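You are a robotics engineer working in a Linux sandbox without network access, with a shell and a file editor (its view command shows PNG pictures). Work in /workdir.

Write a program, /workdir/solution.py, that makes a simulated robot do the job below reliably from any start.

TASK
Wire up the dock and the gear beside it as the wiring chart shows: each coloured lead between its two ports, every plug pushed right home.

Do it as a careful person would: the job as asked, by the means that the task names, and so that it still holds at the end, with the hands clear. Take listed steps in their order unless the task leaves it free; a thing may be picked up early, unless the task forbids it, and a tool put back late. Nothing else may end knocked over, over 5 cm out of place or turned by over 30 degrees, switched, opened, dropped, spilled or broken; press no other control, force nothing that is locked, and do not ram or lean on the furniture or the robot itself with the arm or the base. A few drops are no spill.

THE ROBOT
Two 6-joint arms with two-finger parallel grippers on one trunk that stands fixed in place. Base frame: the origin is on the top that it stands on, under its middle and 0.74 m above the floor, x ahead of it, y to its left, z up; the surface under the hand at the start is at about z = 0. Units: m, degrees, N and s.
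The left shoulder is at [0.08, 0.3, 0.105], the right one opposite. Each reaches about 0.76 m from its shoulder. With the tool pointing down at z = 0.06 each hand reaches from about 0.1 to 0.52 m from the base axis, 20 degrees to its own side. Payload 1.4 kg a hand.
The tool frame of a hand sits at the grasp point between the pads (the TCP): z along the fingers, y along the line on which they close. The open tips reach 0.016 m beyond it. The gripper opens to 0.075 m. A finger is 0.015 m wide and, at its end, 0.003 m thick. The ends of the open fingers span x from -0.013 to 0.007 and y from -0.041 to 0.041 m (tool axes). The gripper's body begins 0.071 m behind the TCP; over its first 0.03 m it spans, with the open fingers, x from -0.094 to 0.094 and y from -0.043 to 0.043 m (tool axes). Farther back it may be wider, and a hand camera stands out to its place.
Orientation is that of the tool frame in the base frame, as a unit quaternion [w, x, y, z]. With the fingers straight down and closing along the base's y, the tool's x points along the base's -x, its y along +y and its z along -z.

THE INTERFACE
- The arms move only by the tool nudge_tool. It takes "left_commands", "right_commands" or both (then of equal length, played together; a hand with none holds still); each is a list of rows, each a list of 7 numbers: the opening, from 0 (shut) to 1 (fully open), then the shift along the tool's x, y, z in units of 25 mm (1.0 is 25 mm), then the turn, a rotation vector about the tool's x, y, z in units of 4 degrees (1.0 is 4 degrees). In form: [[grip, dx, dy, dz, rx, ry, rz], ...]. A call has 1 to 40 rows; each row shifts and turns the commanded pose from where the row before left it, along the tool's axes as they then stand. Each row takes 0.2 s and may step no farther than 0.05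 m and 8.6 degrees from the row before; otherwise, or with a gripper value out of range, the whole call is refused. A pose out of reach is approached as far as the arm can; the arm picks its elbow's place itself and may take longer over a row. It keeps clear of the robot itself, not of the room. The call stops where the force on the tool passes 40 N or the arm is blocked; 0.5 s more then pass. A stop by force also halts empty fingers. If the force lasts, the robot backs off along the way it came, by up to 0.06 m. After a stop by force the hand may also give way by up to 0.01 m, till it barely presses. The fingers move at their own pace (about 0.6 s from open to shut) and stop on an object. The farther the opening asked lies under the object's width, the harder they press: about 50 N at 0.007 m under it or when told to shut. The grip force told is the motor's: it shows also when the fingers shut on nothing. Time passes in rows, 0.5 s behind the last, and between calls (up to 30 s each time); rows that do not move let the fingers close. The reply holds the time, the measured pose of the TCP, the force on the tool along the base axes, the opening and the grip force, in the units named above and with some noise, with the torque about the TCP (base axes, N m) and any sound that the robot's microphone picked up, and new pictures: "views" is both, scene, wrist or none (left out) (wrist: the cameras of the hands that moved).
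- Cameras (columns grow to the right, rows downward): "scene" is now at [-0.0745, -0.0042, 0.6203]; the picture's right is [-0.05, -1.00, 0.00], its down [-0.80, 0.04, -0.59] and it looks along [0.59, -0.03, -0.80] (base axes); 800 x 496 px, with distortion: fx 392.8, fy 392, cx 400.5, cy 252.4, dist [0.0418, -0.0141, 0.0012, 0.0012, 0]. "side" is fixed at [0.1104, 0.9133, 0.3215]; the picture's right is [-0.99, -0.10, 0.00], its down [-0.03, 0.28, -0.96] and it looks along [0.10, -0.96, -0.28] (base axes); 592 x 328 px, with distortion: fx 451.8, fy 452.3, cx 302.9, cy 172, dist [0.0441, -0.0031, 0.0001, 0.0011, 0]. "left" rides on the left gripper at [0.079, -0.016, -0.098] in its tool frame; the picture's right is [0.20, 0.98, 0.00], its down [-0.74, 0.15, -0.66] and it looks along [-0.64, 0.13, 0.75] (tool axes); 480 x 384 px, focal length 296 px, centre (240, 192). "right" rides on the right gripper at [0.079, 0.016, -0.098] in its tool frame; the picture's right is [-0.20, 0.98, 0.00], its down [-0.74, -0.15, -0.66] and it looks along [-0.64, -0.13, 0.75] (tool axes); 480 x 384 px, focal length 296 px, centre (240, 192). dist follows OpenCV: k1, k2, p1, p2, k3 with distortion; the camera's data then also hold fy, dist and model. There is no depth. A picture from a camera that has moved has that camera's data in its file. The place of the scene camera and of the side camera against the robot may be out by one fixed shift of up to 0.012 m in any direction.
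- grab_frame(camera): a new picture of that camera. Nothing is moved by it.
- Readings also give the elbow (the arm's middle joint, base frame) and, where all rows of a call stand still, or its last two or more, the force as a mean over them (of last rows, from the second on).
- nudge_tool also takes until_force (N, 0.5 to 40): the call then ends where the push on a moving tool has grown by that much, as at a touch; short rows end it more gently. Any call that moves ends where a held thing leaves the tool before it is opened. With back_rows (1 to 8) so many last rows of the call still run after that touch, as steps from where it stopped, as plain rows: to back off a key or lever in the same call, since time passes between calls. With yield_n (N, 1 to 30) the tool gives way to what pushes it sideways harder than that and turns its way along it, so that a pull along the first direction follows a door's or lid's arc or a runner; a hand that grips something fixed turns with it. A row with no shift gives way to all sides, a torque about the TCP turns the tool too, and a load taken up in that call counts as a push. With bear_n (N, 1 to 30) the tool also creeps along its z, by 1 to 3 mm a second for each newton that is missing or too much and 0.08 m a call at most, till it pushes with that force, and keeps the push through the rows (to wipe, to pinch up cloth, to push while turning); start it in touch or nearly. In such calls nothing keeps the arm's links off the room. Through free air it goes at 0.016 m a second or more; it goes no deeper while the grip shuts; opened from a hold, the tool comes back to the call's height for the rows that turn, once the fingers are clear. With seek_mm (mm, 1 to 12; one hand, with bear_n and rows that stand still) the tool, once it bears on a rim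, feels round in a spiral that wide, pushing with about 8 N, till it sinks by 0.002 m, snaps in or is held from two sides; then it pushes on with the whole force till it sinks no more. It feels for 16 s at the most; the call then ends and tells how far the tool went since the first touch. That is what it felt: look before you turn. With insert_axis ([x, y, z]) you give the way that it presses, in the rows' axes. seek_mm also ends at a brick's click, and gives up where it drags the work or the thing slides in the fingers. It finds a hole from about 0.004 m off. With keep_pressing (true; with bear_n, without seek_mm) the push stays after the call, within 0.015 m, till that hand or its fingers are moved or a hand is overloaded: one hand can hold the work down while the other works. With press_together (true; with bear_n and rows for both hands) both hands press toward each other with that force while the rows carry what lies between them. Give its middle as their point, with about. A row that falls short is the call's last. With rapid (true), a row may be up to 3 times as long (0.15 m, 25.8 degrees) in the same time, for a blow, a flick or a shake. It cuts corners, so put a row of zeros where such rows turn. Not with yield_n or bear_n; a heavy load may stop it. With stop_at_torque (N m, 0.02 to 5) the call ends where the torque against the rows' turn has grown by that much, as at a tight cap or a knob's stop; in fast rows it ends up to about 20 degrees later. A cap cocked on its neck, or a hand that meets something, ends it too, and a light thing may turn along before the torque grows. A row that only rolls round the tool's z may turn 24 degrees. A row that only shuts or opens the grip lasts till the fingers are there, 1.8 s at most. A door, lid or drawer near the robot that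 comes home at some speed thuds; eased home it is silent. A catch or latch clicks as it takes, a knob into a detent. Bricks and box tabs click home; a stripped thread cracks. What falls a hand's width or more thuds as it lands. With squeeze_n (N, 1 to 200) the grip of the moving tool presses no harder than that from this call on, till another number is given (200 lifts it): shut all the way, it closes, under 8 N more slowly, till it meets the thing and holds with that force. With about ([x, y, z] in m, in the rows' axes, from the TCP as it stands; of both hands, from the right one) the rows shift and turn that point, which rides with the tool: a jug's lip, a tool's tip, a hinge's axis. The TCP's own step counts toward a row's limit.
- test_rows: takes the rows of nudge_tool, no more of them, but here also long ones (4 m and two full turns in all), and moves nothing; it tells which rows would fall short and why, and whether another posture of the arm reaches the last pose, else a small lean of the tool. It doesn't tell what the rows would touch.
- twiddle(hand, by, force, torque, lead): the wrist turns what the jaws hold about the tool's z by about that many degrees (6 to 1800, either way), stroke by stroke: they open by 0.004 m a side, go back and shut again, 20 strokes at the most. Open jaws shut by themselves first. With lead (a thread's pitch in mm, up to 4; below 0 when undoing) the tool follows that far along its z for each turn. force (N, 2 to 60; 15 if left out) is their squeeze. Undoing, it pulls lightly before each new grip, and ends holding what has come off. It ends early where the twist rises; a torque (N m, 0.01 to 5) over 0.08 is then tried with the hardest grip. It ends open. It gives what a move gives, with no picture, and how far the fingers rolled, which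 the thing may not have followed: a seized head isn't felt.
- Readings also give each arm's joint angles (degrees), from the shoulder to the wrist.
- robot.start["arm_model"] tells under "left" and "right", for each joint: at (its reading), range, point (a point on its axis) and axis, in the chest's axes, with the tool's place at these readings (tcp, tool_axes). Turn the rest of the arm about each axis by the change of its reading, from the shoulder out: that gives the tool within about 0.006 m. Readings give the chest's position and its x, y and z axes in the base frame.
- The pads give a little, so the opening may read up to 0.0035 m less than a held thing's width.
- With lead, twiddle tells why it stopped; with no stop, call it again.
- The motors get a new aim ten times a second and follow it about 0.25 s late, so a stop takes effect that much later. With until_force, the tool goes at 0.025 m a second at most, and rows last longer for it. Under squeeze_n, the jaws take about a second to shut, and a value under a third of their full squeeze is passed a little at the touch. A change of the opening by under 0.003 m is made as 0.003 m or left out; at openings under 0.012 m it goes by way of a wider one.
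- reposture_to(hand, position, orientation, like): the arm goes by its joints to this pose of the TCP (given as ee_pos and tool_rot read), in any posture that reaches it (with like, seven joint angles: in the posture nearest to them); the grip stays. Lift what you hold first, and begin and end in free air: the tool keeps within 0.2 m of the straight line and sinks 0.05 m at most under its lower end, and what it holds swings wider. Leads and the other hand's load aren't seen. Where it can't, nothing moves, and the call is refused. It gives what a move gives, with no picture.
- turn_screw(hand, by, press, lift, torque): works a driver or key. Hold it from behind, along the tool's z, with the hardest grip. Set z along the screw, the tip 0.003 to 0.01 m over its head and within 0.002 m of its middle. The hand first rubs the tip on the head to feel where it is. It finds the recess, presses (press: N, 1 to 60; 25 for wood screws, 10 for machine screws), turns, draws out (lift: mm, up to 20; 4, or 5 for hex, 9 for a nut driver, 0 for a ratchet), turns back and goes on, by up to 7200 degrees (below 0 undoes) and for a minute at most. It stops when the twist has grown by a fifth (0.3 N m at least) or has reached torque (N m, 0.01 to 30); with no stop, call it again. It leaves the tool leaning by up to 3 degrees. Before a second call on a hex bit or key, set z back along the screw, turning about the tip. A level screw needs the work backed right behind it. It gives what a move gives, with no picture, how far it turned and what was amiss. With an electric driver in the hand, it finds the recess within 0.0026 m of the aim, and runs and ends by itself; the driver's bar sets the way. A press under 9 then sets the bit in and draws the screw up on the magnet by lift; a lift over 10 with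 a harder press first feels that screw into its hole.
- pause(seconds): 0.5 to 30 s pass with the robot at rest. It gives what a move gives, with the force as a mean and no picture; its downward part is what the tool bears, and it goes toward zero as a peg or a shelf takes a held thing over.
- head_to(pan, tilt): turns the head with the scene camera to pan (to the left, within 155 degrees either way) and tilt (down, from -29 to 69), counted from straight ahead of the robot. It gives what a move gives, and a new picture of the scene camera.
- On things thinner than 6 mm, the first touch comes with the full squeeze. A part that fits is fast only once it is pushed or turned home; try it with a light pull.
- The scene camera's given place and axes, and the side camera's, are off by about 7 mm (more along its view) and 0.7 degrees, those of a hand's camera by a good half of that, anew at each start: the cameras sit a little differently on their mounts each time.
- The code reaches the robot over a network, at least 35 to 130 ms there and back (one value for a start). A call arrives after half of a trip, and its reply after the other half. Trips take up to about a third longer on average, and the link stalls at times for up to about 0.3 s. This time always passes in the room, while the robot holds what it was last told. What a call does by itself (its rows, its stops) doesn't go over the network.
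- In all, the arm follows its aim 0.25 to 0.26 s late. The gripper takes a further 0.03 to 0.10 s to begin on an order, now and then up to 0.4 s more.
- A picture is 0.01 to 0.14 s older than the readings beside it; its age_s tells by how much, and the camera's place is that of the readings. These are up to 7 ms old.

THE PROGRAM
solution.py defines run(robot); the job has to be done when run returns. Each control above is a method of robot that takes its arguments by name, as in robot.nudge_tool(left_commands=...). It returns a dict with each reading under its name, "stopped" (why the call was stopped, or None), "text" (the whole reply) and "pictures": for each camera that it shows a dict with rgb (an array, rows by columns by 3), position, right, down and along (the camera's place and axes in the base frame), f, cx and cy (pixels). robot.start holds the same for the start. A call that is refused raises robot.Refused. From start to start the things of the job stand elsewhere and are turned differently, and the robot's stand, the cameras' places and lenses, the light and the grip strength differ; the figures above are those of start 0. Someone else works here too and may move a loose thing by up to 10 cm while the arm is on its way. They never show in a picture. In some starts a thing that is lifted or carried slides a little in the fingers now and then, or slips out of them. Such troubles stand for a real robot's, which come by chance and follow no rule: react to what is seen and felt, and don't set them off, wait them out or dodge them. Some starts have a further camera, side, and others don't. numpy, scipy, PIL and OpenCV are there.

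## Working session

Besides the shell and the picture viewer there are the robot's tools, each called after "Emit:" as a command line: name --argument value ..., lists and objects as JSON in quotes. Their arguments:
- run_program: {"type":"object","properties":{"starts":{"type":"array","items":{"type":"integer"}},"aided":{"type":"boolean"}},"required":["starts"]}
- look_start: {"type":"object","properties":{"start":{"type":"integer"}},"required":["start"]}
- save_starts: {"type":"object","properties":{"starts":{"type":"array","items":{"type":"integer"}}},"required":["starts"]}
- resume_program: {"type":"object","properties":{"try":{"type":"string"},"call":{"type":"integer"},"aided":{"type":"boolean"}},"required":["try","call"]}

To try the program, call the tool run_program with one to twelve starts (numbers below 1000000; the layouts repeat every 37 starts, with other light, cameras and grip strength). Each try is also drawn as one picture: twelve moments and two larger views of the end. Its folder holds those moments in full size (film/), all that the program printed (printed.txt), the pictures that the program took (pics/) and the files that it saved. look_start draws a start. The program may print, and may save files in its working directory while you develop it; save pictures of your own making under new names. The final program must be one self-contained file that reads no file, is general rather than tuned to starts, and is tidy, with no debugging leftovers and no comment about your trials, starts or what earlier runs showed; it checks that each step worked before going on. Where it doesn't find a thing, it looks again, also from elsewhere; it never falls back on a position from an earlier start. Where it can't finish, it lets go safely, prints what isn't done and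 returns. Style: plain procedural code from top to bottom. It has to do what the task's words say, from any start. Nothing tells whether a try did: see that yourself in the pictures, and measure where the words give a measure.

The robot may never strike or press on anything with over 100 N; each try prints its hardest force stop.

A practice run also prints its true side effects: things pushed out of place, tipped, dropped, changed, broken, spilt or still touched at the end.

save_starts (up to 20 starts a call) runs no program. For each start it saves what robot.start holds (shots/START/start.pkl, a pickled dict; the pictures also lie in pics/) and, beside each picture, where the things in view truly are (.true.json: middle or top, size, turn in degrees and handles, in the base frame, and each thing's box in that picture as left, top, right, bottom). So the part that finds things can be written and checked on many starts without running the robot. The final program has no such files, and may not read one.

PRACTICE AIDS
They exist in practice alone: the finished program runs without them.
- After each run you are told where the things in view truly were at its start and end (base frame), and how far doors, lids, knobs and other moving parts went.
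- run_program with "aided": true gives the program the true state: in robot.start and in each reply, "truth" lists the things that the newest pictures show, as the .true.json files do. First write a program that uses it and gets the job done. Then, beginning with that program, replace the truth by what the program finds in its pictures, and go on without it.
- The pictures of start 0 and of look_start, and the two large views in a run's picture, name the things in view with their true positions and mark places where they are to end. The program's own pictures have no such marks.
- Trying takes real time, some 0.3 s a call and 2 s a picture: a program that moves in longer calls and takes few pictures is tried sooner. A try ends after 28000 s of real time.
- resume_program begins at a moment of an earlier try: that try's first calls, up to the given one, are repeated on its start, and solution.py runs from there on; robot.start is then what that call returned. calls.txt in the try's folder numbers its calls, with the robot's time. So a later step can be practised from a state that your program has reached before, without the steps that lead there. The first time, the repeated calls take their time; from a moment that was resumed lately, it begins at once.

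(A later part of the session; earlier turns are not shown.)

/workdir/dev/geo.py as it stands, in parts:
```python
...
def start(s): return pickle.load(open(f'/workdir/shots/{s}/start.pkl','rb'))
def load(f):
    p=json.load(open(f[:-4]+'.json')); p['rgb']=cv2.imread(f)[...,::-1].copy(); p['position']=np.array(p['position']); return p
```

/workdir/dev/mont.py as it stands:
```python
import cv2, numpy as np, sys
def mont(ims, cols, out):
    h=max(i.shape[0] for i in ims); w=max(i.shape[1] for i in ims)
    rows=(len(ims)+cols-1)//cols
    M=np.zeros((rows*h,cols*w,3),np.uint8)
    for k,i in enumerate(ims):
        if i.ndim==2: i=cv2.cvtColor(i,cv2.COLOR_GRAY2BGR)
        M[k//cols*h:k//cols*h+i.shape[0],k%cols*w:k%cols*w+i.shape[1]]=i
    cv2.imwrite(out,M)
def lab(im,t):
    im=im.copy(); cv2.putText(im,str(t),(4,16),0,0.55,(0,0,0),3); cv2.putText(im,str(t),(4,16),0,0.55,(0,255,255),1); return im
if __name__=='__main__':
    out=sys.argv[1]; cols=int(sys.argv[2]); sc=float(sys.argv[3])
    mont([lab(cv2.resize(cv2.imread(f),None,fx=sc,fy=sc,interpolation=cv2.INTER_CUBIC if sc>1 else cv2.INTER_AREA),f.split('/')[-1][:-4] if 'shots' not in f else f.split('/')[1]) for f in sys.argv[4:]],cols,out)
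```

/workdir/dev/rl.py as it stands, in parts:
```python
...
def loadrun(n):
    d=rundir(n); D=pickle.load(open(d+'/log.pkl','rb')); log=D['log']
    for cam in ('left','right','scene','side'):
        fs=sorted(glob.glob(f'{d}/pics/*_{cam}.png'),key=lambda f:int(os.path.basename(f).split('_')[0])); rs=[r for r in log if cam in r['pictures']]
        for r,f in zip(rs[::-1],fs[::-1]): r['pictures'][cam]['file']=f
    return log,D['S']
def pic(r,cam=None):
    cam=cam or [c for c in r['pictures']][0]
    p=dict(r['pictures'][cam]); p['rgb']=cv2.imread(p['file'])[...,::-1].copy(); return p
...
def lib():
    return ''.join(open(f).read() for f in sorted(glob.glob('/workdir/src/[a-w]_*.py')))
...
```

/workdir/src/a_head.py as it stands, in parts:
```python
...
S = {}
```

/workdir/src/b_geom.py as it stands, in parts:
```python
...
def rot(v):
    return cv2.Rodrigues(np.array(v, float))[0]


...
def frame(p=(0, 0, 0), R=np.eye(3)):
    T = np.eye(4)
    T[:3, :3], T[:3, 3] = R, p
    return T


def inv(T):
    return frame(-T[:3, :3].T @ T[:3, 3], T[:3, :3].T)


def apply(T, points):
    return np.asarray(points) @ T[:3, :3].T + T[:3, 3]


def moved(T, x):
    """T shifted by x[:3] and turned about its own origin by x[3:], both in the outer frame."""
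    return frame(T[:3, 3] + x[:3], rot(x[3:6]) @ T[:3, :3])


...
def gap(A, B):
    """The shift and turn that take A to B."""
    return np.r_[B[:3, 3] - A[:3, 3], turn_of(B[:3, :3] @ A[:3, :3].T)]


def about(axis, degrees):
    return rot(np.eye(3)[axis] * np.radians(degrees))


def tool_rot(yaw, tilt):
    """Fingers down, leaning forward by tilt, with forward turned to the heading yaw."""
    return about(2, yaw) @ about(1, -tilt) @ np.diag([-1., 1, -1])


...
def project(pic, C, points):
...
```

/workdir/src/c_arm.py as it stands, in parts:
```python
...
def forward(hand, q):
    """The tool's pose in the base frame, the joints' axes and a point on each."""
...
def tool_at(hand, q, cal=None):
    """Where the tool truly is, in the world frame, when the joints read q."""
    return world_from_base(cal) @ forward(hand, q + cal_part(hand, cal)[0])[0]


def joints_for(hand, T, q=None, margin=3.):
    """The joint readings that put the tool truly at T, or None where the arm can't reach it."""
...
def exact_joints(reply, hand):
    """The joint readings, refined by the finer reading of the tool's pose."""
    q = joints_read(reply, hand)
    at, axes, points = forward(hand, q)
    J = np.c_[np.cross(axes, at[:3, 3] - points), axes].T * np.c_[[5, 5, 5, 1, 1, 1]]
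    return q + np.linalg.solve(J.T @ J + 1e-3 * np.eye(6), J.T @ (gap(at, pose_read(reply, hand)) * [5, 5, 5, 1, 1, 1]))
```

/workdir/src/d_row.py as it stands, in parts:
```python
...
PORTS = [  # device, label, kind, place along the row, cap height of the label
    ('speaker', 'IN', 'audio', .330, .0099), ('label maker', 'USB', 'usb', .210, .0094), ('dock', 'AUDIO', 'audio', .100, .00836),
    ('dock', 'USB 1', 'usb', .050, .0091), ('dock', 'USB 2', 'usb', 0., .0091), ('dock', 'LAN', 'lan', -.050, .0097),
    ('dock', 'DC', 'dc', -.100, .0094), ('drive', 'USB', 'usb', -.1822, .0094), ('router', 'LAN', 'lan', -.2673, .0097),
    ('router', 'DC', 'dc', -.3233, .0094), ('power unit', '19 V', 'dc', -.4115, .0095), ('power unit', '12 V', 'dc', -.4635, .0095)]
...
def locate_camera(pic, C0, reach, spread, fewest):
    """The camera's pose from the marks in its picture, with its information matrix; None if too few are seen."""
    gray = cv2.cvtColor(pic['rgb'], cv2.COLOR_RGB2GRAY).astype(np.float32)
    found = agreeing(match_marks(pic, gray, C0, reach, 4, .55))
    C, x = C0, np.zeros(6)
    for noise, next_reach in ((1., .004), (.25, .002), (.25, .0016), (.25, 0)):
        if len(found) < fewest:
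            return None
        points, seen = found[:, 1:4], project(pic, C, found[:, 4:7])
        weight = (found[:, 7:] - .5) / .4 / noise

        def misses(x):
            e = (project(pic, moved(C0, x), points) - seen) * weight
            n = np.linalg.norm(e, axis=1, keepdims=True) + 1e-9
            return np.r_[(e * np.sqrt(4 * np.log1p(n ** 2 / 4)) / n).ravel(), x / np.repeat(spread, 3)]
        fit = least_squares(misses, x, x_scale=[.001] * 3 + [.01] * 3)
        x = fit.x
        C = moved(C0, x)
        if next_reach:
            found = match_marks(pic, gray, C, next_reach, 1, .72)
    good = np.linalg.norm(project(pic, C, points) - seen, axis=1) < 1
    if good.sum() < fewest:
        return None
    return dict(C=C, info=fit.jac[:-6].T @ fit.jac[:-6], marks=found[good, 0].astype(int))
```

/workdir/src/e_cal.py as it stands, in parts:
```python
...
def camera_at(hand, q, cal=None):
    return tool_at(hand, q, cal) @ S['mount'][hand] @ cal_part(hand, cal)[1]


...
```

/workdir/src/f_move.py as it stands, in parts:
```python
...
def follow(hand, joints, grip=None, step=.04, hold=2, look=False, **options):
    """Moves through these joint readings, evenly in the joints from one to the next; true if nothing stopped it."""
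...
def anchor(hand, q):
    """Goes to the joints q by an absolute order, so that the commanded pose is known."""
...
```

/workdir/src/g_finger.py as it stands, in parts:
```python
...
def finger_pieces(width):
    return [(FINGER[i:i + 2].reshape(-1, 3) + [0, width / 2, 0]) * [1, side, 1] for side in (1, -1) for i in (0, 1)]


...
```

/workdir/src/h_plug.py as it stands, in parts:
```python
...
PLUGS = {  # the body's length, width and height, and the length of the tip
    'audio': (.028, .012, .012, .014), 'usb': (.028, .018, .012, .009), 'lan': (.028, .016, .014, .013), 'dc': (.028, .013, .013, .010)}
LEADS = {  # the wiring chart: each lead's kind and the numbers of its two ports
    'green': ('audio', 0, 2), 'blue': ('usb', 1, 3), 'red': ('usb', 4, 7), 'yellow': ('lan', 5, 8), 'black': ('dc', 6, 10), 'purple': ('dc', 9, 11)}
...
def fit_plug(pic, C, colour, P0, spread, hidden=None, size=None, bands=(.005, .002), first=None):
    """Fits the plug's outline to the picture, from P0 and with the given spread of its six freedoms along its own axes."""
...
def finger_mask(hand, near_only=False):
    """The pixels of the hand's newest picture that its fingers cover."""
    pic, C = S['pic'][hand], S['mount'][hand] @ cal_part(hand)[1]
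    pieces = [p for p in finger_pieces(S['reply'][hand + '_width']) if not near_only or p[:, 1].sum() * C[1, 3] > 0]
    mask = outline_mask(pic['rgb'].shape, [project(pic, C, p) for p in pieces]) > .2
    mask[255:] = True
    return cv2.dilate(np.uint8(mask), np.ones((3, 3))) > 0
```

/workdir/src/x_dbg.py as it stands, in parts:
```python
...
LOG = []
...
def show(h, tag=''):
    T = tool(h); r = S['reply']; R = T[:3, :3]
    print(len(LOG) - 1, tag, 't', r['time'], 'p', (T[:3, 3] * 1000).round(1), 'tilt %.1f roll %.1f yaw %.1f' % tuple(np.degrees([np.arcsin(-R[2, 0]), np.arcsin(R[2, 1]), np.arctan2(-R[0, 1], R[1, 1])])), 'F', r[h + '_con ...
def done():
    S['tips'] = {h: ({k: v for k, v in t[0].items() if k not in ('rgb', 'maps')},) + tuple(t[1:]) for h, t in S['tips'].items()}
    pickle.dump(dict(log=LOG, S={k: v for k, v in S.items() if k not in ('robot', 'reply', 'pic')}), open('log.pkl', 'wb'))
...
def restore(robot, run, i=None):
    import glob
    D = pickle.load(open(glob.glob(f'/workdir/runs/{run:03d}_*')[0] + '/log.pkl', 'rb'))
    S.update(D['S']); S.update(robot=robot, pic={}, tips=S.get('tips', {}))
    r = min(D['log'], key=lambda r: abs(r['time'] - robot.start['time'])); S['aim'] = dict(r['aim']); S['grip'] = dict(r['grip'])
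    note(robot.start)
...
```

```bash
cd /workdir; cat > dev/cal3.py <<'E'
import sys; sys.path.insert(0,'dev')
from rl import *
exec(lib().replace("marks=found[good, 0].astype(int))","marks=found[good, 0].astype(int),points=points[good],seen=seen[good])"))
np.set_printoptions(precision=4, suppress=True, linewidth=170)
log,S_=loadrun(15); S.update(S_); h='left'
out=[]
for i,q in S['views']:
    r=log[i]
    if h not in r['pictures']: continue
    p=pic(r,h); C=camera_at(h,q)
    f=locate_camera(p,C,.02,(.01,.04),6)
    if f:
        d=gap(C,f['C']); sd=np.sqrt(np.diag(np.linalg.inv(f['info']+1e-3*np.eye(6))))
        out.append(dict(i=i,q=q,aim=r['aim'][h],prev=log[i-1]['aim'][h],C=f['C'],info=f['info'],points=f['points'],seen=f['seen'],pic={k:v for k,v in p.items() if k!='rgb'},F=r[h+'_contact_force']))
        if len(out)%5==0: print(i,len(f['marks']),(d[:3]*1000).round(1),np.degrees(d[3:]).round(2),'sd',(sd[:3]*1000).round(1),np.degrees(sd[3:]).round(2))
print(len(out)); pickle.dump((out,S_),open('dev/cal3.pkl','wb'))
E
python3 dev/cal3.py
```

```text
16 17 [ 3.7  0.6 -1.5] [-0.31 -0.26  0.19] sd [0.7 0.2 0.7] [0.07 0.32 0.08]
22 19 [-0.1  0.5  0.5] [0.13 0.19 0.68] sd [0.6 0.3 1.2] [0.05 0.42 0.09]
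27 14 [0.8 1.2 0.3] [ 0.22 -0.03 -0.08] sd [1.8 2.1 4.3] [0.15 0.9  0.36]
32 15 [ 0.4  1.1 -1.6] [ 0.21 -0.13 -0.27] sd [1.2 0.7 2.9] [0.06 0.66 0.12]
37 13 [ 1.5  0.9 -0.3] [ 0.21 -0.25  0.37] sd [1.  0.5 1.6] [0.08 0.51 0.13]
42 20 [ 0.8 -2.  -0.6] [-0.19 -0.32  0.07] sd [1.2 0.6 2.2] [0.06 0.55 0.1 ]
47 12 [1.7 0.4 1.9] [-0.08  0.46 -0.12] sd [2.3 1.8 7.6] [0.11 1.63 0.35]
52 16 [ 1.1 -1.2  0.3] [ 0.09 -0.17  0.37] sd [1.3 0.6 1.6] [0.11 0.48 0.18]
59 12 [1.9 2.4 0.3] [0.15 0.05 0.11] sd [1.2 0.8 2.6] [0.08 0.68 0.18]
64 12 [ 2.6 -1.2 -2.1] [ 0.12  0.02 -0.02] sd [0.9 0.6 1.6] [0.07 0.49 0.12]
69 18 [-0.  -0.   0.4] [ 0.1  -0.07  0.53] sd [0.8 0.3 1.4] [0.06 0.46 0.12]
74 15 [ 1.1 -0.3 -1.3] [ 0.13 -0.2   0.34] sd [0.9 0.4 1.5] [0.09 0.48 0.13]
79 14 [ 2.2  1.2 -1.6] [ 0.15 -0.13  0.13] sd [1.2 0.9 1.6] [0.13 0.48 0.2 ]
66
```

```bash
cd /workdir; cat > dev/cal4.py <<'E'
import sys; sys.path.insert(0,'dev')
from rl import *
exec(lib())
np.set_printoptions(precision=4, suppress=True, linewidth=170)
out,S_=pickle.load(open('dev/cal3.pkl','rb')); S.update(S_); h='left'
def grav(q):
    T,axes,points=forward(h,q)
    # masses: gripper, forearm, upper arm
    cs=[(1.0,T[:3,3]-.12*T[:3,2],6),(1.0,(points[2]+points[3])/2,3),(1.2,(points[1]+points[2])/2,2)]
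    tau=np.zeros(6)
    for m,c,n in cs: tau[:n]+=np.einsum('ij,ij->i',axes[:n],np.cross(c-points[:n],[0,0,-9.81*m]))
    return tau
q0=np.mean([o['q'] for o in out],0)
for o in out: o['tau']=grav(o['q']); o['dir']=np.sign(o['aim']-o['prev']); o['lag']=o['aim']-o['q']
print('tau',np.mean([o['tau'] for o in out],0),np.std([o['tau'] for o in out],0))
print('lag',np.degrees(np.mean([o['lag'] for o in out],0)),np.degrees(np.std([o['lag'] for o in out],0)))
G=dict(row=(3,[.03,.03,.06]),off=(6,.05),mount=(6,[.004]*3+[.008]*3),gain=(6,.03),sag=(6,[.003,.003,.003,.05,.05,.05]),back=(6,.01),base=(3,[.01,.02,.02]),f=(1,.02),lag=(6,1.),link=(18,.003),scale=(1,.02))
def model(p,o):
    z=np.zeros(6)
    q=o['q']+p.get('off',z)+p.get('gain',z)*(o['q']-q0)+p.get('sag',z)*o['tau']+p.get('back',z)*o['dir']+p.get('lag',z)*o['lag']
    r=p['row']+[.4695,.116,0]; b=p.get('base',np.zeros(3))
    W=inv(frame([r[0],r[1],b[0]],rot([b[1],b[2],r[2]])))
    return W@forward(h,q)[0]@S['mount'][h]@moved(np.eye(4),p['mount'])
def fit(names):
    sp=np.concatenate([np.broadcast_to(G[n][1],G[n][0]) for n in names]); idx=np.cumsum([0]+[G[n][0] for n in names])
    un=lambda x:{n:x[a:b] for n,a,b in zip(names,idx,idx[1:])}
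    def res(x):
        p=un(x); e=[]
        for o in out:
            pc=dict(o['pic']); pc['f']=pc['f']*(1+p.get('f',[0])[0])
            e.append((project(pc,model(p,o),o['points']*(1+p.get('scale',[0])[0]))-o['seen']).ravel()/.5)
        pc,tips,seen=S['tips'][h]
        pc=dict(pc); pc['f']=pc['f']*(1+p.get('f',[0])[0])
        e.append((project(pc,S['mount'][h]@moved(np.eye(4),p['mount']),tips)-seen).ravel()/.3)
        return np.r_[np.concatenate(e),x/sp]
    r=least_squares(res,np.zeros(len(sp)),x_scale=sp,max_nfev=15)
    n=len(r.fun)-len(sp)-4; sd=un(np.sqrt(np.diag(np.linalg.inv(r.jac.T@r.jac))))
    print(names,'rms px %.3f'%(np.sqrt(np.mean(r.fun[:n]**2))*.5),'tips',r.fun[n:n+4]*.3)
    for k,v in un(r.x).items(): print('    ',k,v,'+-',sd[k])
    return un(r.x)
if __name__=='__main__':
  for extra in sys.argv[1:]: fit(['row','off','mount']+[e for e in extra.split(',') if e])
E
python3 dev/cal4.py "" back sag gain base f lag
```

```text
tau [ 0.      4.5819  3.543  -0.078   0.082  -0.0238] [0.     1.3287 0.1909 0.2075 0.1732 0.1052]
lag [ 0.0129 -0.1221  0.188  -0.1172  0.0094 -0.0615] [0.2253 0.3768 0.4082 0.6457 0.62   0.7251]
['row', 'off', 'mount'] rms px 0.814 tips [-0.6195 -5.5842  2.3991 -4.1645]
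     row [-0.01    0.001   0.0029] +- [0.0061 0.0134 0.0335]
     off [-0.0019  0.0061  0.0031  0.0343 -0.005  -0.0592] +- [0.0335 0.0003 0.0005 0.0005 0.0001 0.0019]
     mount [ 0.0031  0.0008 -0.0042 -0.0086 -0.0029  0.0059] +- [0.0002 0.0001 0.     0.0003 0.0012 0.0014]
['row', 'off', 'mount', 'back'] rms px 0.671 tips [-0.3682 -4.8127  1.9152 -3.6988]
     row [-0.0091  0.0007  0.0037] +- [0.0061 0.0134 0.0335]
     off [-0.0013  0.0083 -0.0027  0.0385 -0.0048 -0.0596] +- [0.0335 0.0003 0.0005 0.0005 0.0001 0.0019]
     mount [ 0.0031  0.0004 -0.0035 -0.0089 -0.0028  0.0045] +- [0.0002 0.0001 0.0001 0.0003 0.0012 0.0014]
     back [-0.0011 -0.0007  0.0001 -0.0011 -0.0016 -0.0014] +- [0.     0.0001 0.0001 0.0001 0.0001 0.0001]
['row', 'off', 'mount', 'sag'] rms px 0.775 tips [-1.2114 -2.6014  1.7587 -1.7494]
     row [-0.0093  0.0012  0.0014] +- [0.0061 0.0134 0.0335]
     off [-0.0024  0.0027 -0.0053  0.0337 -0.0043 -0.0651] +- [0.0335 0.0005 0.0013 0.0006 0.0002 0.0019]
     mount [ 0.0031  0.0005 -0.0039 -0.0017 -0.0009  0.0023] +- [0.0002 0.0001 0.0001 0.0004 0.0012 0.0014]
     sag [-0.      0.0003  0.0017  0.0066  0.0191  0.0112] +- [0.003  0.     0.0004 0.0007 0.0007 0.0019]
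['row', 'off', 'mount', 'gain'] rms px 0.795 tips [ 0.1065 -3.1911  1.3118 -1.9695]
     row [-0.0122  0.0022  0.0021] +- [0.0061 0.0133 0.0335]
     off [-0.0022 -0.0076  0.0105  0.04   -0.0049 -0.0599] +- [0.0335 0.0013 0.0016 0.0008 0.0001 0.0019]
     mount [ 0.0031 -0.0004 -0.0026 -0.0084 -0.003   0.0055] +- [0.0002 0.0001 0.0001 0.0003 0.0012 0.0014]
     gain [ 0.007   0.0069 -0.0026 -0.0105 -0.0081  0.0013] +- [0.0007 0.0006 0.0005 0.0006 0.0004 0.0004]
['row', 'off', 'mount', 'base'] rms px 0.810 tips [-0.6772 -5.3575  2.3173 -4.0709]
     row [-0.0098  0.0011  0.0023] +- [0.0061 0.0134 0.0335]
     off [-0.0022  0.0046  0.0076  0.0297 -0.0051 -0.06  ] +- [0.0335 0.0007 0.0007 0.0008 0.0001 0.0019]
     mount [ 0.0031  0.0008 -0.0041 -0.0086 -0.0031  0.005 ] +- [0.0002 0.0001 0.     0.0003 0.0012 0.0014]
     base [-0.0005 -0.0019 -0.0056] +- [0.0003 0.0004 0.0027]
['row', 'off', 'mount', 'f'] rms px 0.813 tips [-0.8036 -5.5019  2.5437 -3.977 ]
     row [-0.0099  0.001   0.0029] +- [0.0061 0.0134 0.0335]
     off [-0.0019  0.0062  0.003   0.0345 -0.005  -0.0591] +- [0.0335 0.0003 0.0005 0.0005 0.0001 0.0019]
     mount [ 0.0031  0.0007 -0.005  -0.0092 -0.003   0.0059] +- [0.0002 0.0001 0.0002 0.0003 0.0012 0.0014]
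     f [0.0042] +- [0.0009]
['row', 'off', 'mount', 'lag'] rms px 0.752 tips [-0.3858 -4.4786  2.0183 -3.0283]
     row [-0.0097  0.0009  0.0029] +- [0.0061 0.0134 0.0335]
     off [-0.0019  0.0059  0.0003  0.0372 -0.0048 -0.0588] +- [0.0335 0.0003 0.0005 0.0005 0.0001 0.0019]
     mount [ 0.0031  0.0001 -0.0037 -0.0095 -0.0032  0.006 ] +- [0.0002 0.0001 0.0001 0.0003 0.0012 0.0014]
     lag [-0.1678 -0.0932 -0.0479 -0.0901 -0.1224 -0.0072] +- [0.0083 0.0076 0.0063 0.0057 0.0063 0.0117]
```

```bash
cd /workdir; python3 - <<'E'
s=open('dev/cal4.py').read()
s=s.replace("scale=(1,.02))","scale=(1,.02),tool=(3,.01),toolr=(3,.05),wr=(3,.05),axes=(18,.01),backs=(6,.01))")
s=s.replace("    return W@forward(h,q)[0]@S['mount'][h]@moved(np.eye(4),p['mount'])","""    arm=S['arm'][h]; keep=arm['points'],arm['axes']
    if 'link' in p: arm['points']=arm['points']+p['link'].reshape(6,3)
    if 'axes' in p: a=arm['axes']+p['axes'].reshape(6,3); arm['axes']=a/np.linalg.norm(a,axis=1)[:,None]
    T=forward(h,q)[0]; arm['points'],arm['axes']=keep
    T=moved(T,np.r_[0,0,0,p.get('wr',z[:3])])
    return W@T@moved(np.eye(4),np.r_[p.get('tool',z[:3]),p.get('toolr',z[:3])])@S['mount'][h]@moved(np.eye(4),p['mount'])""")
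open('dev/cal4.py','w').write(s)
E
python3 dev/cal4.py back,tool back,sag,tool back,sag,tool,toolr,wr back,sag,tool,link,axes,gain,lag,base,f | cut -c1-200
```

```text
tau [ 0.      4.5819  3.543  -0.078   0.082  -0.0238] [0.     1.3287 0.1909 0.2075 0.1732 0.1052]
lag [ 0.0129 -0.1221  0.188  -0.1172  0.0094 -0.0615] [0.2253 0.3768 0.4082 0.6457 0.62   0.7251]
['row', 'off', 'mount', 'back', 'tool'] rms px 0.655 tips [ 0.0112 -0.0213 -0.0029  0.0148]
     row [-0.009   0.0007  0.0035] +- [0.0061 0.0134 0.0335]
     off [-0.0014  0.0093 -0.002   0.0377 -0.0048 -0.0657] +- [0.0335 0.0003 0.0005 0.0005 0.0001 0.0028]
     mount [ 0.0029 -0.0015 -0.0014 -0.0061  0.0012 -0.0006] +- [0.0003 0.0001 0.0003 0.0003 0.0019 0.0021]
     back [-0.0011 -0.0007  0.     -0.001  -0.0014 -0.0017] +- [0.     0.0001 0.0001 0.0001 0.0001 0.0001]
     tool [-0.0008 -0.0005 -0.0038] +- [0.0002 0.0002 0.0003]
['row', 'off', 'mount', 'back', 'sag', 'tool'] rms px 0.597 tips [ 0.0097 -0.0119 -0.0009  0.0062]
     row [-0.0092  0.0011  0.0027] +- [0.0061 0.0134 0.0335]
     off [-0.0016  0.0062 -0.003   0.0337 -0.0036 -0.0651] +- [0.0335 0.0006 0.0014 0.0007 0.0002 0.0028]
     mount [ 0.0032 -0.0013 -0.0014 -0.0052 -0.0004 -0.0008] +- [0.0003 0.0001 0.0003 0.0004 0.0019 0.0021]
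     back [-0.0011 -0.0009 -0.     -0.0009 -0.0017 -0.0021] +- [0.     0.0001 0.0001 0.0001 0.0001 0.0002]
     sag [-0.      0.0004  0.0017  0.0004 -0.0012  0.033 ] +- [0.003  0.     0.0004 0.0008 0.001  0.0022]
     tool [-0.0012 -0.0004 -0.0047] +- [0.0002 0.0002 0.0003]
['row', 'off', 'mount', 'back', 'sag', 'tool', 'toolr', 'wr'] rms px 0.596 tips [ 0.0084 -0.0076 -0.0008  0.0039]
     row [-0.0092  0.001   0.0027] +- [0.0061 0.0134 0.0335]
     off [-0.0017  0.007  -0.0029  0.0342 -0.0037 -0.0334] +- [0.0335 0.0009 0.0015 0.0008 0.0004 0.035 ]
     mount [ 0.0029 -0.0006 -0.0013  0.0003  0.0013  0.    ] +- [0.0011 0.001  0.0004 0.0076 0.0075 0.0027]
     back [-0.0011 -0.0009 -0.     -0.0009 -0.0017 -0.0021] +- [0.     0.0001 0.0001 0.0001 0.0001 0.0002]
     sag [-0.      0.0004  0.0015  0.0004 -0.0015  0.0331] +- [0.003  0.0001 0.0004 0.0009 0.0011 0.0024]
     tool [-0.0012  0.0009 -0.0048] +- [0.0003 0.0015 0.0003]
     toolr [ 0.0001 -0.0057  0.0313] +- [0.0065 0.0076 0.035 ]
     wr [-0.0005 -0.0006 -0.001 ] +- [0.0006 0.0008 0.0009]
['row', 'off', 'mount', 'back', 'sag', 'tool', 'link', 'axes', 'gain', 'lag', 'base', 'f'] rms px 0.525 tips [ 0.014  -0.0187 -0.0054  0.0138]
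     row [-0.0104  0.0015  0.0026] +- [0.0065 0.0134 0.0336]
     off [-0.0018  0.0139 -0.0039  0.0351 -0.0052 -0.0656] +- [0.0336 0.0142 0.0172 0.0125 0.0071 0.0061]
     mount [ 0.0029 -0.001  -0.002  -0.0025  0.0014 -0.0002] +- [0.001  0.0007 0.0004 0.0051 0.0063 0.0025]
     back [-0.0009 -0.0012 -0.0001 -0.0011 -0.0007 -0.0021] +- [0.     0.0001 0.0001 0.0002 0.0002 0.0004]
     sag [-0.     -0.0008  0.0002 -0.001  -0.0112  0.0133] +- [0.003  0.001  0.0014 0.0033 0.0033 0.0033]
     tool [-0.0004 -0.0008 -0.0037] +- [0.002  0.002  0.0021]
     link [ 0.0008  0.0002  0.     -0.0024  0.     -0.003  -0.0012  0.      0.0024  0.0028 -0.     -0.0003 -0.     -0.0004  0.0007  0.0001  0.0002 -0.    ] +- [0.0021 0.0021 0.003  0.0022 0.003  0.002
     axes [ 0.0012 -0.0012  0.     -0.0002 -0.      0.0018 -0.0011  0.     -0.0007 -0.003   0.     -0.0009 -0.     -0.0002  0.0008  0.0075  0.0021 -0.    ] +- [0.0084 0.0047 0.01   0.0046 0.01   0.004
     gain [ 0.006   0.0004 -0.0131 -0.0074 -0.0086 -0.0007] +- [0.0013 0.0049 0.0029 0.0036 0.0019 0.0006]
     lag [-0.1011  0.0404  0.0162  0.0476 -0.1231  0.019 ] +- [0.0133 0.0118 0.0096 0.0165 0.0273 0.0366]
     base [-0.0019  0.0012  0.0006] +- [0.0039 0.0047 0.0086]
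     f [0.0048] +- [0.0011]
```

```bash
cd /workdir; cat > dev/cal5.py <<'E'
import sys; sys.path.insert(0,'dev')
from cal4 import *
log,_=loadrun(15); log14,_=loadrun(14)
truth=[('blue',.265,.378,.006,99),('blue',.212,.378,.006,99),('yellow',.255,.106,.007,91),('yellow',.203,.113,.007,91),('green',.342,.387,.006,123)]
views=S['views'][70:]
def O(log,i,q=None):
    r=log[i]; q=exact_joints(r,h) if q is None else q
    return dict(q=q,tau=grav(q),dir=np.sign(r['aim'][h]-log[i-1]['aim'][h]),lag=r['aim'][h]-q)
for names in sys.argv[1:]:
    p=fit(['row','off','mount']+[e for e in names.split(',') if e])
    M=inv(S['mount'][h]@moved(np.eye(4),p['mount']))
    for i in (14,15):
        T=model(p,O(log14,i))@M; print('touch lowest',apply(T,np.concatenate(finger_pieces(log14[i][h+'_width'])))[:,2].min())
    for k,(i,q) in enumerate(views):
        col,x,y,z,yaw=truth[k//5]; r=log[i]; pc=pic(r,h); C=model(p,O(log,i,q)); S['pic']={h:pc}; S['reply']=r
        L=PLUGS[LEADS[col][0]]; off=(L[0]+.01+L[3])/2-L[3]
        P=frame([x-.4695,y-.116,z],about(2,yaw))@frame([off,0,0])
        f=fit_plug(pc,C,col,P,(.01,.01,0,0,0,.2),finger_mask(h),bands=(.01,.005,.002))
        if f: print('  ',col,((f['P'][:2,3]-P[:2,3])*1000).round(1),'%.1f %.2f'%(np.degrees(f['x'][5]),f['miss']),end='\n' if k%5==4 else '')
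E
python3 dev/cal5.py "" back,sag,tool | grep -v "^    "
```

```text
tau [ 0.      4.5819  3.543  -0.078   0.082  -0.0238] [0.     1.3287 0.1909 0.2075 0.1732 0.1052]
lag [ 0.0129 -0.1221  0.188  -0.1172  0.0094 -0.0615] [0.2253 0.3768 0.4082 0.6457 0.62   0.7251]
['row', 'off', 'mount'] rms px 0.814 tips [-0.6195 -5.5842  2.3991 -4.1645]
touch lowest -0.0009579755591841398
touch lowest -0.000905066434073995
   blue [0.2 3. ] -0.1 0.09   blue [0.9 4.4] 0.5 0.08   blue [-2.4  6. ] 3.1 0.14   blue [2.1 3.9] -1.7 0.10   blue [2.6 3.2] -0.6 0.07
   blue [-0.   4.1] -0.1 0.08   blue [0.8 5.5] 0.4 0.08   blue [-2.5  8.5] 2.2 0.11   blue [2.5 5.7] -1.5 0.08   blue [3.4 4. ] -2.0 0.07
   yellow [0.2 3.8] 1.2 0.07   yellow [2.5 2.2] 0.8 0.09   yellow [3.3 0.4] -0.7 0.11['row', 'off', 'mount', 'back', 'sag', 'tool'] rms px 0.597 tips [ 0.0097 -0.0119 -0.0009  0.0062]
touch lowest 0.003424778898215297
touch lowest 0.0034200731197176724
   blue [-0.6  4.5] -0.4 0.09   blue [-0.6  5.4] 0.3 0.08   blue [-3.6  9. ] 2.2 0.13   blue [1.4 5.2] -1.4 0.09   blue [2.5 3.7] -0.4 0.07
   blue [-0.4  5.2] -0.3 0.08   blue [-0.6  6.5] 0.3 0.07   blue [-3.7 11.6] 1.2 0.09   blue [2.  7.1] -1.5 0.08   blue [3.2 5.3] -1.8 0.07
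   yellow [0.3 4.8] 1.3 0.08   yellow [2.8 2.7] 0.9 0.11   yellow [3.7 0.9] -0.9 0.12
```

```bash
cd /workdir; python3 - <<'E'
s=open('dev/cal4.py').read()
s=s.replace("backs=(6,.01))","backs=(6,.01),lab=(2,.002),labz=(1,.002),each=(36,.0005))")
s=s.replace("o['points']*(1+p.get('scale',[0])[0]))","pts(p,o))")
s=s.replace("def fit(names):","""PY=np.array([p[3] for p in PORTS])
def pts(p,o):
    P=o['points']*(1+p.get('scale',[0])[0]); L=o['points'][:,2]>.04
    if 'lab' in p: P=P+L[:,None]*[p['lab'][0],0,p['lab'][1]]
    if 'labz' in p: P=P+L[:,None]*[0,0,p['labz'][0]]
    if 'each' in p: P=P+L[:,None]*p['each'].reshape(12,3)[np.abs(P[:,1:2]-PY).argmin(1)]
    return P
def fit(names):""")
open('dev/cal4.py','w').write(s)
E
python3 dev/cal5.py back,sag,lab back,sag,tool,lab,f,scale | cut -c1-200
```

```text
tau [ 0.      4.5819  3.543  -0.078   0.082  -0.0238] [0.     1.3287 0.1909 0.2075 0.1732 0.1052]
lag [ 0.0129 -0.1221  0.188  -0.1172  0.0094 -0.0615] [0.2253 0.3768 0.4082 0.6457 0.62   0.7251]
['row', 'off', 'mount', 'back', 'sag', 'lab'] rms px 0.629 tips [-0.6785 -2.8188  1.4626 -2.0542]
     row [-0.0088  0.001   0.0024] +- [0.0061 0.0134 0.0335]
     off [-0.0018  0.002  -0.0053  0.0366 -0.0039 -0.0631] +- [0.0335 0.0006 0.0013 0.0007 0.0002 0.0019]
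     mount [ 0.0033  0.0004 -0.0032 -0.0028 -0.0023  0.0025] +- [0.0002 0.0001 0.0001 0.0004 0.0012 0.0014]
     back [-0.0011 -0.0009 -0.     -0.0008 -0.0017 -0.002 ] +- [0.     0.0001 0.0001 0.0001 0.0001 0.0002]
     sag [-0.      0.0006  0.001   0.0079  0.0132  0.0086] +- [0.003  0.     0.0004 0.0008 0.0008 0.0019]
     lab [ 0.     -0.0001] +- [0.0001 0.    ]
touch lowest 0.0007426921079337692
touch lowest 0.0007273929098476732
   blue [-0.4  4.5] -0.4 0.09   blue [-0.1  5.3] 0.4 0.08   blue [-2.4  6.9] 2.8 0.14   blue [1.2 5.1] -1.6 0.09   blue [2.  3.9] -0.5 0.07
   blue [-0.4  5.2] -0.3 0.08   blue [-0.3  6.3] 0.3 0.07   blue [-2.5  9. ] 2.1 0.11   blue [1.4 6.8] -1.4 0.08   blue [2.5 5. ] -1.9 0.07
   yellow [0.3 3.3] 0.8 0.07   yellow [2.5 2.3] 0.9 0.10   yellow [3.  0.3] -0.7 0.11['row', 'off', 'mount', 'back', 'sag', 'tool', 'lab', 'f', 'scale'] rms px 0.579 tips [ 0.0122 -0.0101 -0.0031  0.0
     row [-0.0105  0.0018  0.0025] +- [0.0061 0.0134 0.0335]
     off [-0.0016  0.0008  0.0008  0.0329 -0.004  -0.0653] +- [0.0335 0.0008 0.0014 0.0007 0.0002 0.0028]
     mount [ 0.0032 -0.0014 -0.002  -0.0053 -0.0007 -0.0009] +- [0.0003 0.0001 0.0004 0.0005 0.0019 0.0021]
     back [-0.0011 -0.001  -0.0001 -0.0008 -0.0018 -0.0021] +- [0.     0.0001 0.0001 0.0001 0.0001 0.0002]
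     sag [0.     0.0009 0.0019 0.0005 0.0013 0.0275] +- [0.003  0.0001 0.0004 0.0009 0.0011 0.0022]
     tool [-0.0012 -0.0003 -0.0046] +- [0.0002 0.0002 0.0003]
     lab [ 0. -0.] +- [0.0001 0.    ]
     f [0.0042] +- [0.001]
     scale [-0.0036] +- [0.0003]
touch lowest 0.0031854426822047893
touch lowest 0.0031832880079293163
   blue [-0.3  3.2] -0.4 0.09   blue [-0.2  4. ] 0.3 0.08   blue [-3.2  7.2] 2.4 0.13   blue [1.5 3.8] -1.5 0.09   blue [2.4 2.6] -0.4 0.07
   blue [0.1 3.7] -0.3 0.08   blue [-0.   4.9] 0.4 0.07   blue [-3.1  9.6] 1.4 0.09   blue [2.3 5.4] -1.5 0.08   blue [3.3 3.8] -1.7 0.07
   yellow [0.7 4.7] 1.3 0.08   yellow [3.  2.9] 0.9 0.10   yellow [3.9 1. ] -0.8 0.12
```

```bash
cd /workdir; sed -n 14,20p runs/014_start0/calls.txt; cat > src/t5.py <<'E'
def run(robot):
    restore(robot,14); h='left'; S['verbose']=0; S['pic'][h]=robot.start['pictures'][h]
    rng=np.random.default_rng(2); n=0; S['views']=[]
    while n<48:
        x,y,z,yaw,tilt,roll=rng.uniform([-.3,-.05,.035,-40,10,-15],[-.075,.33,.09,100,46,15])
        if n%2: x,yaw=rng.uniform([-.12,-25],[-.07,25])
        T=frame([x,y,z],about(2,yaw)@about(0,roll)@tool_rot(0,tilt)); q=joints_for(h,T)
        if q is None or apply(T@S['H'],[[.009,0,0],[-.04,0,0]])[:,2].min()<.012: continue
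        path=[tool_at(h,S['aim'][h]+(q-S['aim'][h])*s)[:3,3] for s in np.linspace(0,1,9)]
        if max(p[0] for p in path)>-.068 or min(p[2] for p in path)<.033: continue
        if not follow(h,[q],look=True): print('stop',S['reply']['stopped']); anchor(h,S['q'][h])
        n+=1; S['views'].append((len(LOG)-1,S['q'][h]))
    done()
E
./mk t5.py
```

```text
14 26.4 s nudge_tool
15 28.0 s nudge_tool
16 29.4 s nudge_tool
17 33.2 s nudge_tool
18 34.7 s nudge_tool
19 35.9 s nudge_tool
20 37.0 s nudge_tool
```

Emit:
resume_program --try "runs/014_start0" --call 16 --aided true

```text
start 0: the program ran to its end; ended at 156 s after 48 calls; force stops 0; side effects: ow blue lead b is still touched; picture: runs/016_start0/film.png
truly, at the start (base frame, m): green lead middle [0.418, 0.267, 0.003]; green plug middle [0.342, 0.387, 0.006], turned 33.0 degrees; green plug middle [0.39, 0.409, 0.006], turned 33.0 degrees; blue lead middle [0.259, 0.239, 0.003]; blue plug middle [0.212, 0.378, 0.006], turned 9.0 degrees; blue plug middle [0.265, 0.378, 0.006], turned 9.0 degrees; red lead middle [0.388, -0.039, 0.003]; red plug middle [0.404, 0.066, 0.006], turned 24.0 degrees; red plug middle [0.455, 0.08, 0.006], turned 24.0 degrees; yellow lead middle [0.232, -0.033, 0.003]; yellow plug middle [0.203, 0.113, 0.007], turned 1.0 degrees; yellow plug middle [0.255, 0.106, 0.007], turned 1.0 degrees; black lead middle [0.309, -0.342, 0.004]; black plug middle [0.233, -0.213, 0.007], turned 18.0 degrees; black plug middle [0.288, -0.207, 0.007], turned 24.0 degrees; purple lead middle [0.337, -0.264, 0.003]
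truly, at the end (base frame, m): green lead middle [0.42, 0.269, 0.003]; green plug middle [0.343, 0.388, 0.006], turned 41.0 degrees; green plug middle [0.39, 0.409, 0.006], turned 33.0 degrees; blue lead middle [0.292, 0.228, 0.025]; blue plug middle [0.129, 0.335, 0.006], turned -119.0 degrees; blue plug middle [0.378, 0.181, 0.059], turned -66.0 degrees; red lead middle [0.388, -0.039, 0.003]; red plug middle [0.404, 0.066, 0.006], turned 24.0 degrees; red plug middle [0.455, 0.08, 0.006], turned 24.0 degrees; yellow lead middle [0.232, -0.034, 0.003]; yellow plug middle [0.203, 0.113, 0.007], turned 2.0 degrees; yellow plug middle [0.252, 0.104, 0.007], turned 5.0 degrees; black lead middle [0.309, -0.342, 0.004]; black plug middle [0.233, -0.213, 0.007], turned 18.0 degrees; black plug middle [0.288, -0.207, 0.007], turned 24.0 degrees; purple lead middle [0.337, -0.264, 0.003]
```

```bash
cd /workdir; cat > dev/cal6.py <<'E'
import sys; sys.path.insert(0,'dev')
from cal4 import *
log,S16=loadrun(16)
def O(log,i,q=None):
    r=log[i]; q=exact_joints(r,h) if q is None else q
    return dict(q=q,tau=grav(q),dir=np.sign(r['aim'][h]-log[i-1]['aim'][h]),lag=r['aim'][h]-q)
obs=[]
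for i,q in S16['views']:
    r=log[i]; t=[t for t in r['truth'] if t['name']=='blue plug' and t['centre'][2]>.012]
    if len(t)==1: o=O(log,i,q); o['t']=np.array(t[0]['centre']); o['tt']=t[0]; o['i']=i; obs.append(o)
print(len(obs),obs[0]['tt'])
pickle.dump(obs,open('dev/cal6.pkl','wb'))
# direct fit of base-frame model to truth
def tfit(names):
    sp=np.concatenate([np.broadcast_to(G[n][1],G[n][0]) for n in names]); idx=np.cumsum([0]+[G[n][0] for n in names])
    un=lambda x:{n:x[a:b] for n,a,b in zip(names,idx,idx[1:])}
    def res(x):
        p=un(x); p['mount']=np.zeros(6); p.setdefault('row',np.zeros(3)); M=inv(S['mount'][h])
        return np.r_[np.concatenate([apply(model(p,o)@M,[0,0,0])+[.4695,.116,0]-o['t'] for o in obs])/.0004,x/sp]
    r=least_squares(res,np.zeros(len(sp)),x_scale=sp); n=3*len(obs); sd=un(np.sqrt(np.diag(np.linalg.inv(r.jac.T@r.jac))))
    print(names,'rms mm',np.sqrt(np.mean(r.fun[:n].reshape(-1,3)**2,0))*.4)
    for k,v in un(r.x).items(): print('    ',k,v,'+-',sd[k])
G['tool']=(3,.05)
for e in sys.argv[1:]: tfit(e.split(','))
E
python3 dev/cal6.py off,tool off,tool,back,sag off,tool,back,sag,row,base off,tool,back,sag,link | cut -c1-220
```

```text
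tau [ 0.      4.5819  3.543  -0.078   0.082  -0.0238] [0.     1.3287 0.1909 0.2075 0.1732 0.1052]
lag [ 0.0129 -0.1221  0.188  -0.1172  0.0094 -0.0615] [0.2253 0.3768 0.4082 0.6457 0.62   0.7251]
48 {'name': 'blue plug', 'centre': [0.235, 0.179, 0.064], 'size': [0.018, 0.012, 0.047], 'yaw': -116.0, 'tilt': 82, 'foot_top_z': [0.054, 0.075]}
['off', 'tool'] rms mm [1.8362 2.9862 1.161 ]
     off [-0.0018  0.0001  0.0035  0.0152 -0.0042 -0.0001] +- [0.0007 0.0009 0.0012 0.0014 0.0011 0.05  ]
     tool [-0.0013  0.0014  0.0175] +- [0.0002 0.0021 0.0002]
['off', 'tool', 'back', 'sag'] rms mm [1.3809 2.3801 0.6602]
     off [ 0.0019 -0.0047 -0.0347  0.0276 -0.002  -0.0001] +- [0.0008 0.0027 0.004  0.0019 0.0012 0.0499]
     tool [0.0027 0.0022 0.0217] +- [0.0003 0.0023 0.0004]
     back [-0.0065 -0.0001 -0.0011 -0.0016 -0.0058 -0.0134] +- [0.0002 0.0003 0.0002 0.0003 0.0006 0.0021]
     sag [ 0.     -0.0004  0.0056  0.0195  0.0725  0.0179] +- [0.003  0.0003 0.0012 0.0025 0.0051 0.0239]
['off', 'tool', 'back', 'sag', 'row', 'base'] rms mm [0.5068 0.568  0.3446]
     off [ 0.0005  0.0045  0.0175  0.0219  0.0004 -0.0001] +- [0.0335 0.0043 0.0046 0.0031 0.0013 0.0499]
     tool [0.0024 0.0032 0.0162] +- [0.0005 0.0023 0.0007]
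     back [-0.0017 -0.0003 -0.0003  0.0002 -0.0012  0.0033] +- [0.0002 0.0003 0.0002 0.0003 0.0006 0.0022]
     sag [-0.      0.0004 -0.0021  0.018   0.0241  0.0549] +- [0.003  0.0004 0.0014 0.0029 0.007  0.0249]
     row [-0.0092  0.003   0.0026] +- [0.0061 0.0134 0.0335]
     base [-0.0072  0.      0.0159] +- [0.0015 0.0008 0.0024]
['off', 'tool', 'back', 'sag', 'link'] rms mm [0.5024 0.6142 0.4642]
     off [ 0.0034  0.0141 -0.0227  0.0213  0.0136  0.0001] +- [0.0011 0.009  0.0139 0.0112 0.0056 0.0499]
     tool [ 0.004  -0.001   0.0154] +- [0.002  0.0026 0.0023]
     back [-0.0018 -0.0007 -0.0005  0.0002 -0.0014  0.0018] +- [0.0003 0.0003 0.0002 0.0003 0.0006 0.0023]
     sag [ 0.      0.0006 -0.0017  0.0167  0.0287  0.0554] +- [0.003  0.0006 0.002  0.006  0.0088 0.0249]
     link [ 0.0087 -0.002   0.      0.0077 -0.      0.0003  0.0016 -0.      0.0029  0.0018 -0.     -0.0003 -0.     -0.0023  0.001  -0.0014 -0.0045  0.    ] +- [0.0002 0.0002 0.003  0.0012 0.003  0.0016 0.0018 0.003  0.00
```

```bash
cd /workdir; cat > dev/cal7.py <<'E'
import sys; sys.path.insert(0,'dev')
from cal4 import *
obs=pickle.load(open('dev/cal6.pkl','rb'))
G.update(H=(3,.05),tr=(4,[.01,.01,.01,.02]),base=(3,[.01,.02,.02]))
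def jfit(names):
    sp=np.concatenate([np.broadcast_to(G[n][1],G[n][0]) for n in names]); idx=np.cumsum([0]+[G[n][0] for n in names])
    un=lambda x:{n:x[a:b] for n,a,b in zip(names,idx,idx[1:])}
    def res(x):
        p=un(x); M=inv(S['mount'][h]@moved(np.eye(4),p['mount'])); B=frame(p['tr'][:3]+[.4695,.116,0],rot([0,0,p['tr'][3]]))
        e=[(apply(B@model(p,o)@M,p['H'])-o['t'])/.0004 for o in obs]
        for o in out:
            pc=dict(o['pic']); pc['f']=pc['f']*(1+p.get('f',[0])[0])
            e.append((project(pc,model(p,o),pts(p,o))-o['seen']).ravel()/1.5)
        pc,tips,seen=S['tips'][h]
        e.append((project(pc,S['mount'][h]@moved(np.eye(4),p['mount']),tips)-seen).ravel()/.3)
        return np.r_[np.concatenate(e),x/sp]
    r=least_squares(res,np.zeros(len(sp)),x_scale=sp,max_nfev=10); n=3*len(obs); sd=un(np.sqrt(np.diag(np.linalg.inv(r.jac.T@r.jac))))
    print(names,'rms mm',np.sqrt(np.mean(r.fun[:n].reshape(-1,3)**2,0))*.4,'px',np.sqrt(np.mean(r.fun[n:-len(sp)-4]**2))*1.5)
    for k,v in un(r.x).items(): print('    ',k,v,'+-',sd[k] if len(v)<7 else '')
for e in sys.argv[1:]: jfit(['row','off','mount','H','tr','back','sag']+[a for a in e.split(',') if a])
E
python3 dev/cal7.py tool base,tool link,tool,base,gain | cut -c1-220
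```

```text
tau [ 0.      4.5819  3.543  -0.078   0.082  -0.0238] [0.     1.3287 0.1909 0.2075 0.1732 0.1052]
lag [ 0.0129 -0.1221  0.188  -0.1172  0.0094 -0.0615] [0.2253 0.3768 0.4082 0.6457 0.62   0.7251]
['row', 'off', 'mount', 'H', 'tr', 'back', 'sag', 'tool'] rms mm [0.6143 0.6382 0.6545] px 0.6566185013367049
     row [-0.0092  0.001   0.0036] +- [0.0061 0.0134 0.0335]
     off [-0.0011 -0.0053  0.0046  0.0273 -0.0033 -0.0663] +- [0.0335 0.0012 0.0026 0.0013 0.0004 0.0029]
     mount [ 0.003  -0.0008 -0.0013 -0.0014  0.0008 -0.0002] +- [0.0003 0.0002 0.0003 0.0012 0.002  0.0021]
     H [0.0016 0.0002 0.0174] +- [0.0003 0.0002 0.0005]
     tr [-0.0006 -0.0014  0.0008  0.0018] +- [0.0002 0.0002 0.0004 0.001 ]
     back [-0.0011 -0.001  -0.0002 -0.0006 -0.0017 -0.0023] +- [0.0001 0.0001 0.0001 0.0002 0.0002 0.0004]
     sag [-0.      0.0009  0.0012  0.0082  0.012   0.0135] +- [0.003  0.0001 0.0008 0.0017 0.0024 0.0057]
     tool [-0.0001 -0.0004 -0.0029] +- [0.0003 0.0002 0.0004]
['row', 'off', 'mount', 'H', 'tr', 'back', 'sag', 'base', 'tool'] rms mm [0.6081 0.6142 0.3931] px 0.6121828957990338
     row [-0.0099  0.0013  0.0028] +- [0.0061 0.0134 0.0335]
     off [-0.0017  0.0103  0.0049  0.0262 -0.0034 -0.0648] +- [0.0335 0.0023 0.0028 0.0022 0.0004 0.0029]
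     mount [ 0.0033 -0.0008 -0.0014 -0.0013 -0.0011 -0.0006] +- [0.0003 0.0002 0.0003 0.0013 0.002  0.0021]
     H [0.0019 0.0002 0.018 ] +- [0.0003 0.0002 0.0005]
     tr [-0.0004 -0.0013  0.0026  0.0005] +- [0.0002 0.0002 0.0005 0.001 ]
     back [-0.0012 -0.0009 -0.0002 -0.0006 -0.0018 -0.0022] +- [0.0001 0.0001 0.0001 0.0002 0.0002 0.0004]
     sag [-0.      0.0004  0.0006  0.0077  0.0089  0.0225] +- [0.003  0.0001 0.0008 0.0017 0.0029 0.0064]
     base [-0.0041  0.0012  0.018 ] +- [0.001  0.0006 0.0016]
     tool [-0.0004 -0.0003 -0.0035] +- [0.0003 0.0002 0.0005]
['row', 'off', 'mount', 'H', 'tr', 'back', 'sag', 'link', 'tool', 'base', 'gain'] rms mm [0.506  0.606  0.3743] px 0.5853549456129564
     row [-0.011   0.0018  0.0024] +- [0.0064 0.0134 0.0335]
     off [-0.0019  0.0074  0.0052  0.0371 -0.0064 -0.0665] +- [0.0335 0.0124 0.0175 0.012  0.001  0.003 ]
     mount [ 0.003  -0.0015 -0.0014 -0.0061  0.0008 -0.0006] +- [0.0003 0.0003 0.0003 0.0023 0.0023 0.0021]
     H [0.0013 0.0004 0.0178] +- [0.0004 0.0003 0.0005]
     tr [-0.001  -0.0019  0.002  -0.0022] +- [0.0003 0.0003 0.0005 0.0011]
     back [-0.0013 -0.0009 -0.0001 -0.0004 -0.002  -0.0022] +- [0.0001 0.0002 0.0001 0.0002 0.0002 0.0005]
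     sag [ 0.      0.0004 -0.0009  0.001   0.0008  0.0296] +- [0.003  0.0014 0.0017 0.0046 0.0052 0.0072]
     link [ 0.0003 -0.0003  0.     -0.0009  0.     -0.0013 -0.0012  0.      0.0009  0.0008 -0.     -0.0011 -0.     -0.0002  0.0013  0.001   0.0004  0.    ] +- 
     tool [-0.0018  0.0001 -0.0041] +- [0.0018 0.0017 0.0022]
     base [-0.0017  0.0007  0.0172] +- [0.0025 0.0007 0.002 ]
     gain [ 0.005  -0.0028 -0.0079 -0.0049 -0.0037  0.0031] +- [0.0013 0.0081 0.0038 0.0049 0.0032 0.0013]
```

```bash
cd /workdir; python3 - <<'E'
import sys; sys.path.insert(0,'dev')
from rl import *
for n in (10,11,12,13):
    try: log,_=loadrun(n)
    except Exception as e: print(n,e); continue
    for i,r in enumerate(log):
        t=[(t['centre'],t['yaw'],t['tilt'],t['foot_top_z']) for t in r.get('truth',[]) if t['name']=='blue plug' and t['centre'][0]>.43]
        if t and r['pictures']: print(n,i,r['left_width'],r['left_contact_force'],t)
E
```

```text
10 16 0.0169 [-4.8, 1.5, -0.3] [([0.431, 0.164, 0.035], -86.0, 96, [0.026, 0.043])]
12 0 0.0169 [-4.7, 0.7, -0.3] [([0.431, 0.164, 0.035], -86.0, 96, [0.026, 0.043])]
12 1 0.0169 [-5.7, 1.0, 1.8] [([0.446, 0.162, 0.033], -88.0, 92, [0.026, 0.04])]
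12 2 0.0169 [-4.0, 0.7, -0.9] [([0.445, 0.162, 0.031], -89.0, 92, [0.025, 0.038])]
12 3 0.0169 [-4.6, 1.8, -0.9] [([0.443, 0.163, 0.029], -89.0, 91, [0.023, 0.036])]
12 4 0.0169 [-1.8, -1.0, 2.8] [([0.451, 0.166, 0.033], -92.0, 81, [0.024, 0.043])]
12 5 0.0169 [-20.0, -0.7, 23.0] [([0.451, 0.166, 0.034], -92.0, 78, [0.023, 0.045])]
12 6 0.0295 [-10.0, -0.8, 14.3] [([0.45, 0.166, 0.028], -91.0, 95, [0.02, 0.036])]
12 7 0.0299 [5.8, -0.3, 0.3] [([0.45, 0.166, 0.028], -91.0, 95, [0.02, 0.036])]
12 8 0.0749 [-6.6, 2.2, -2.6] [([0.45, 0.166, 0.028], -91.0, 95, [0.02, 0.036])]
13 [Errno 2] No such file or directory: '/workdir/runs/013_start0/log.pkl'
```

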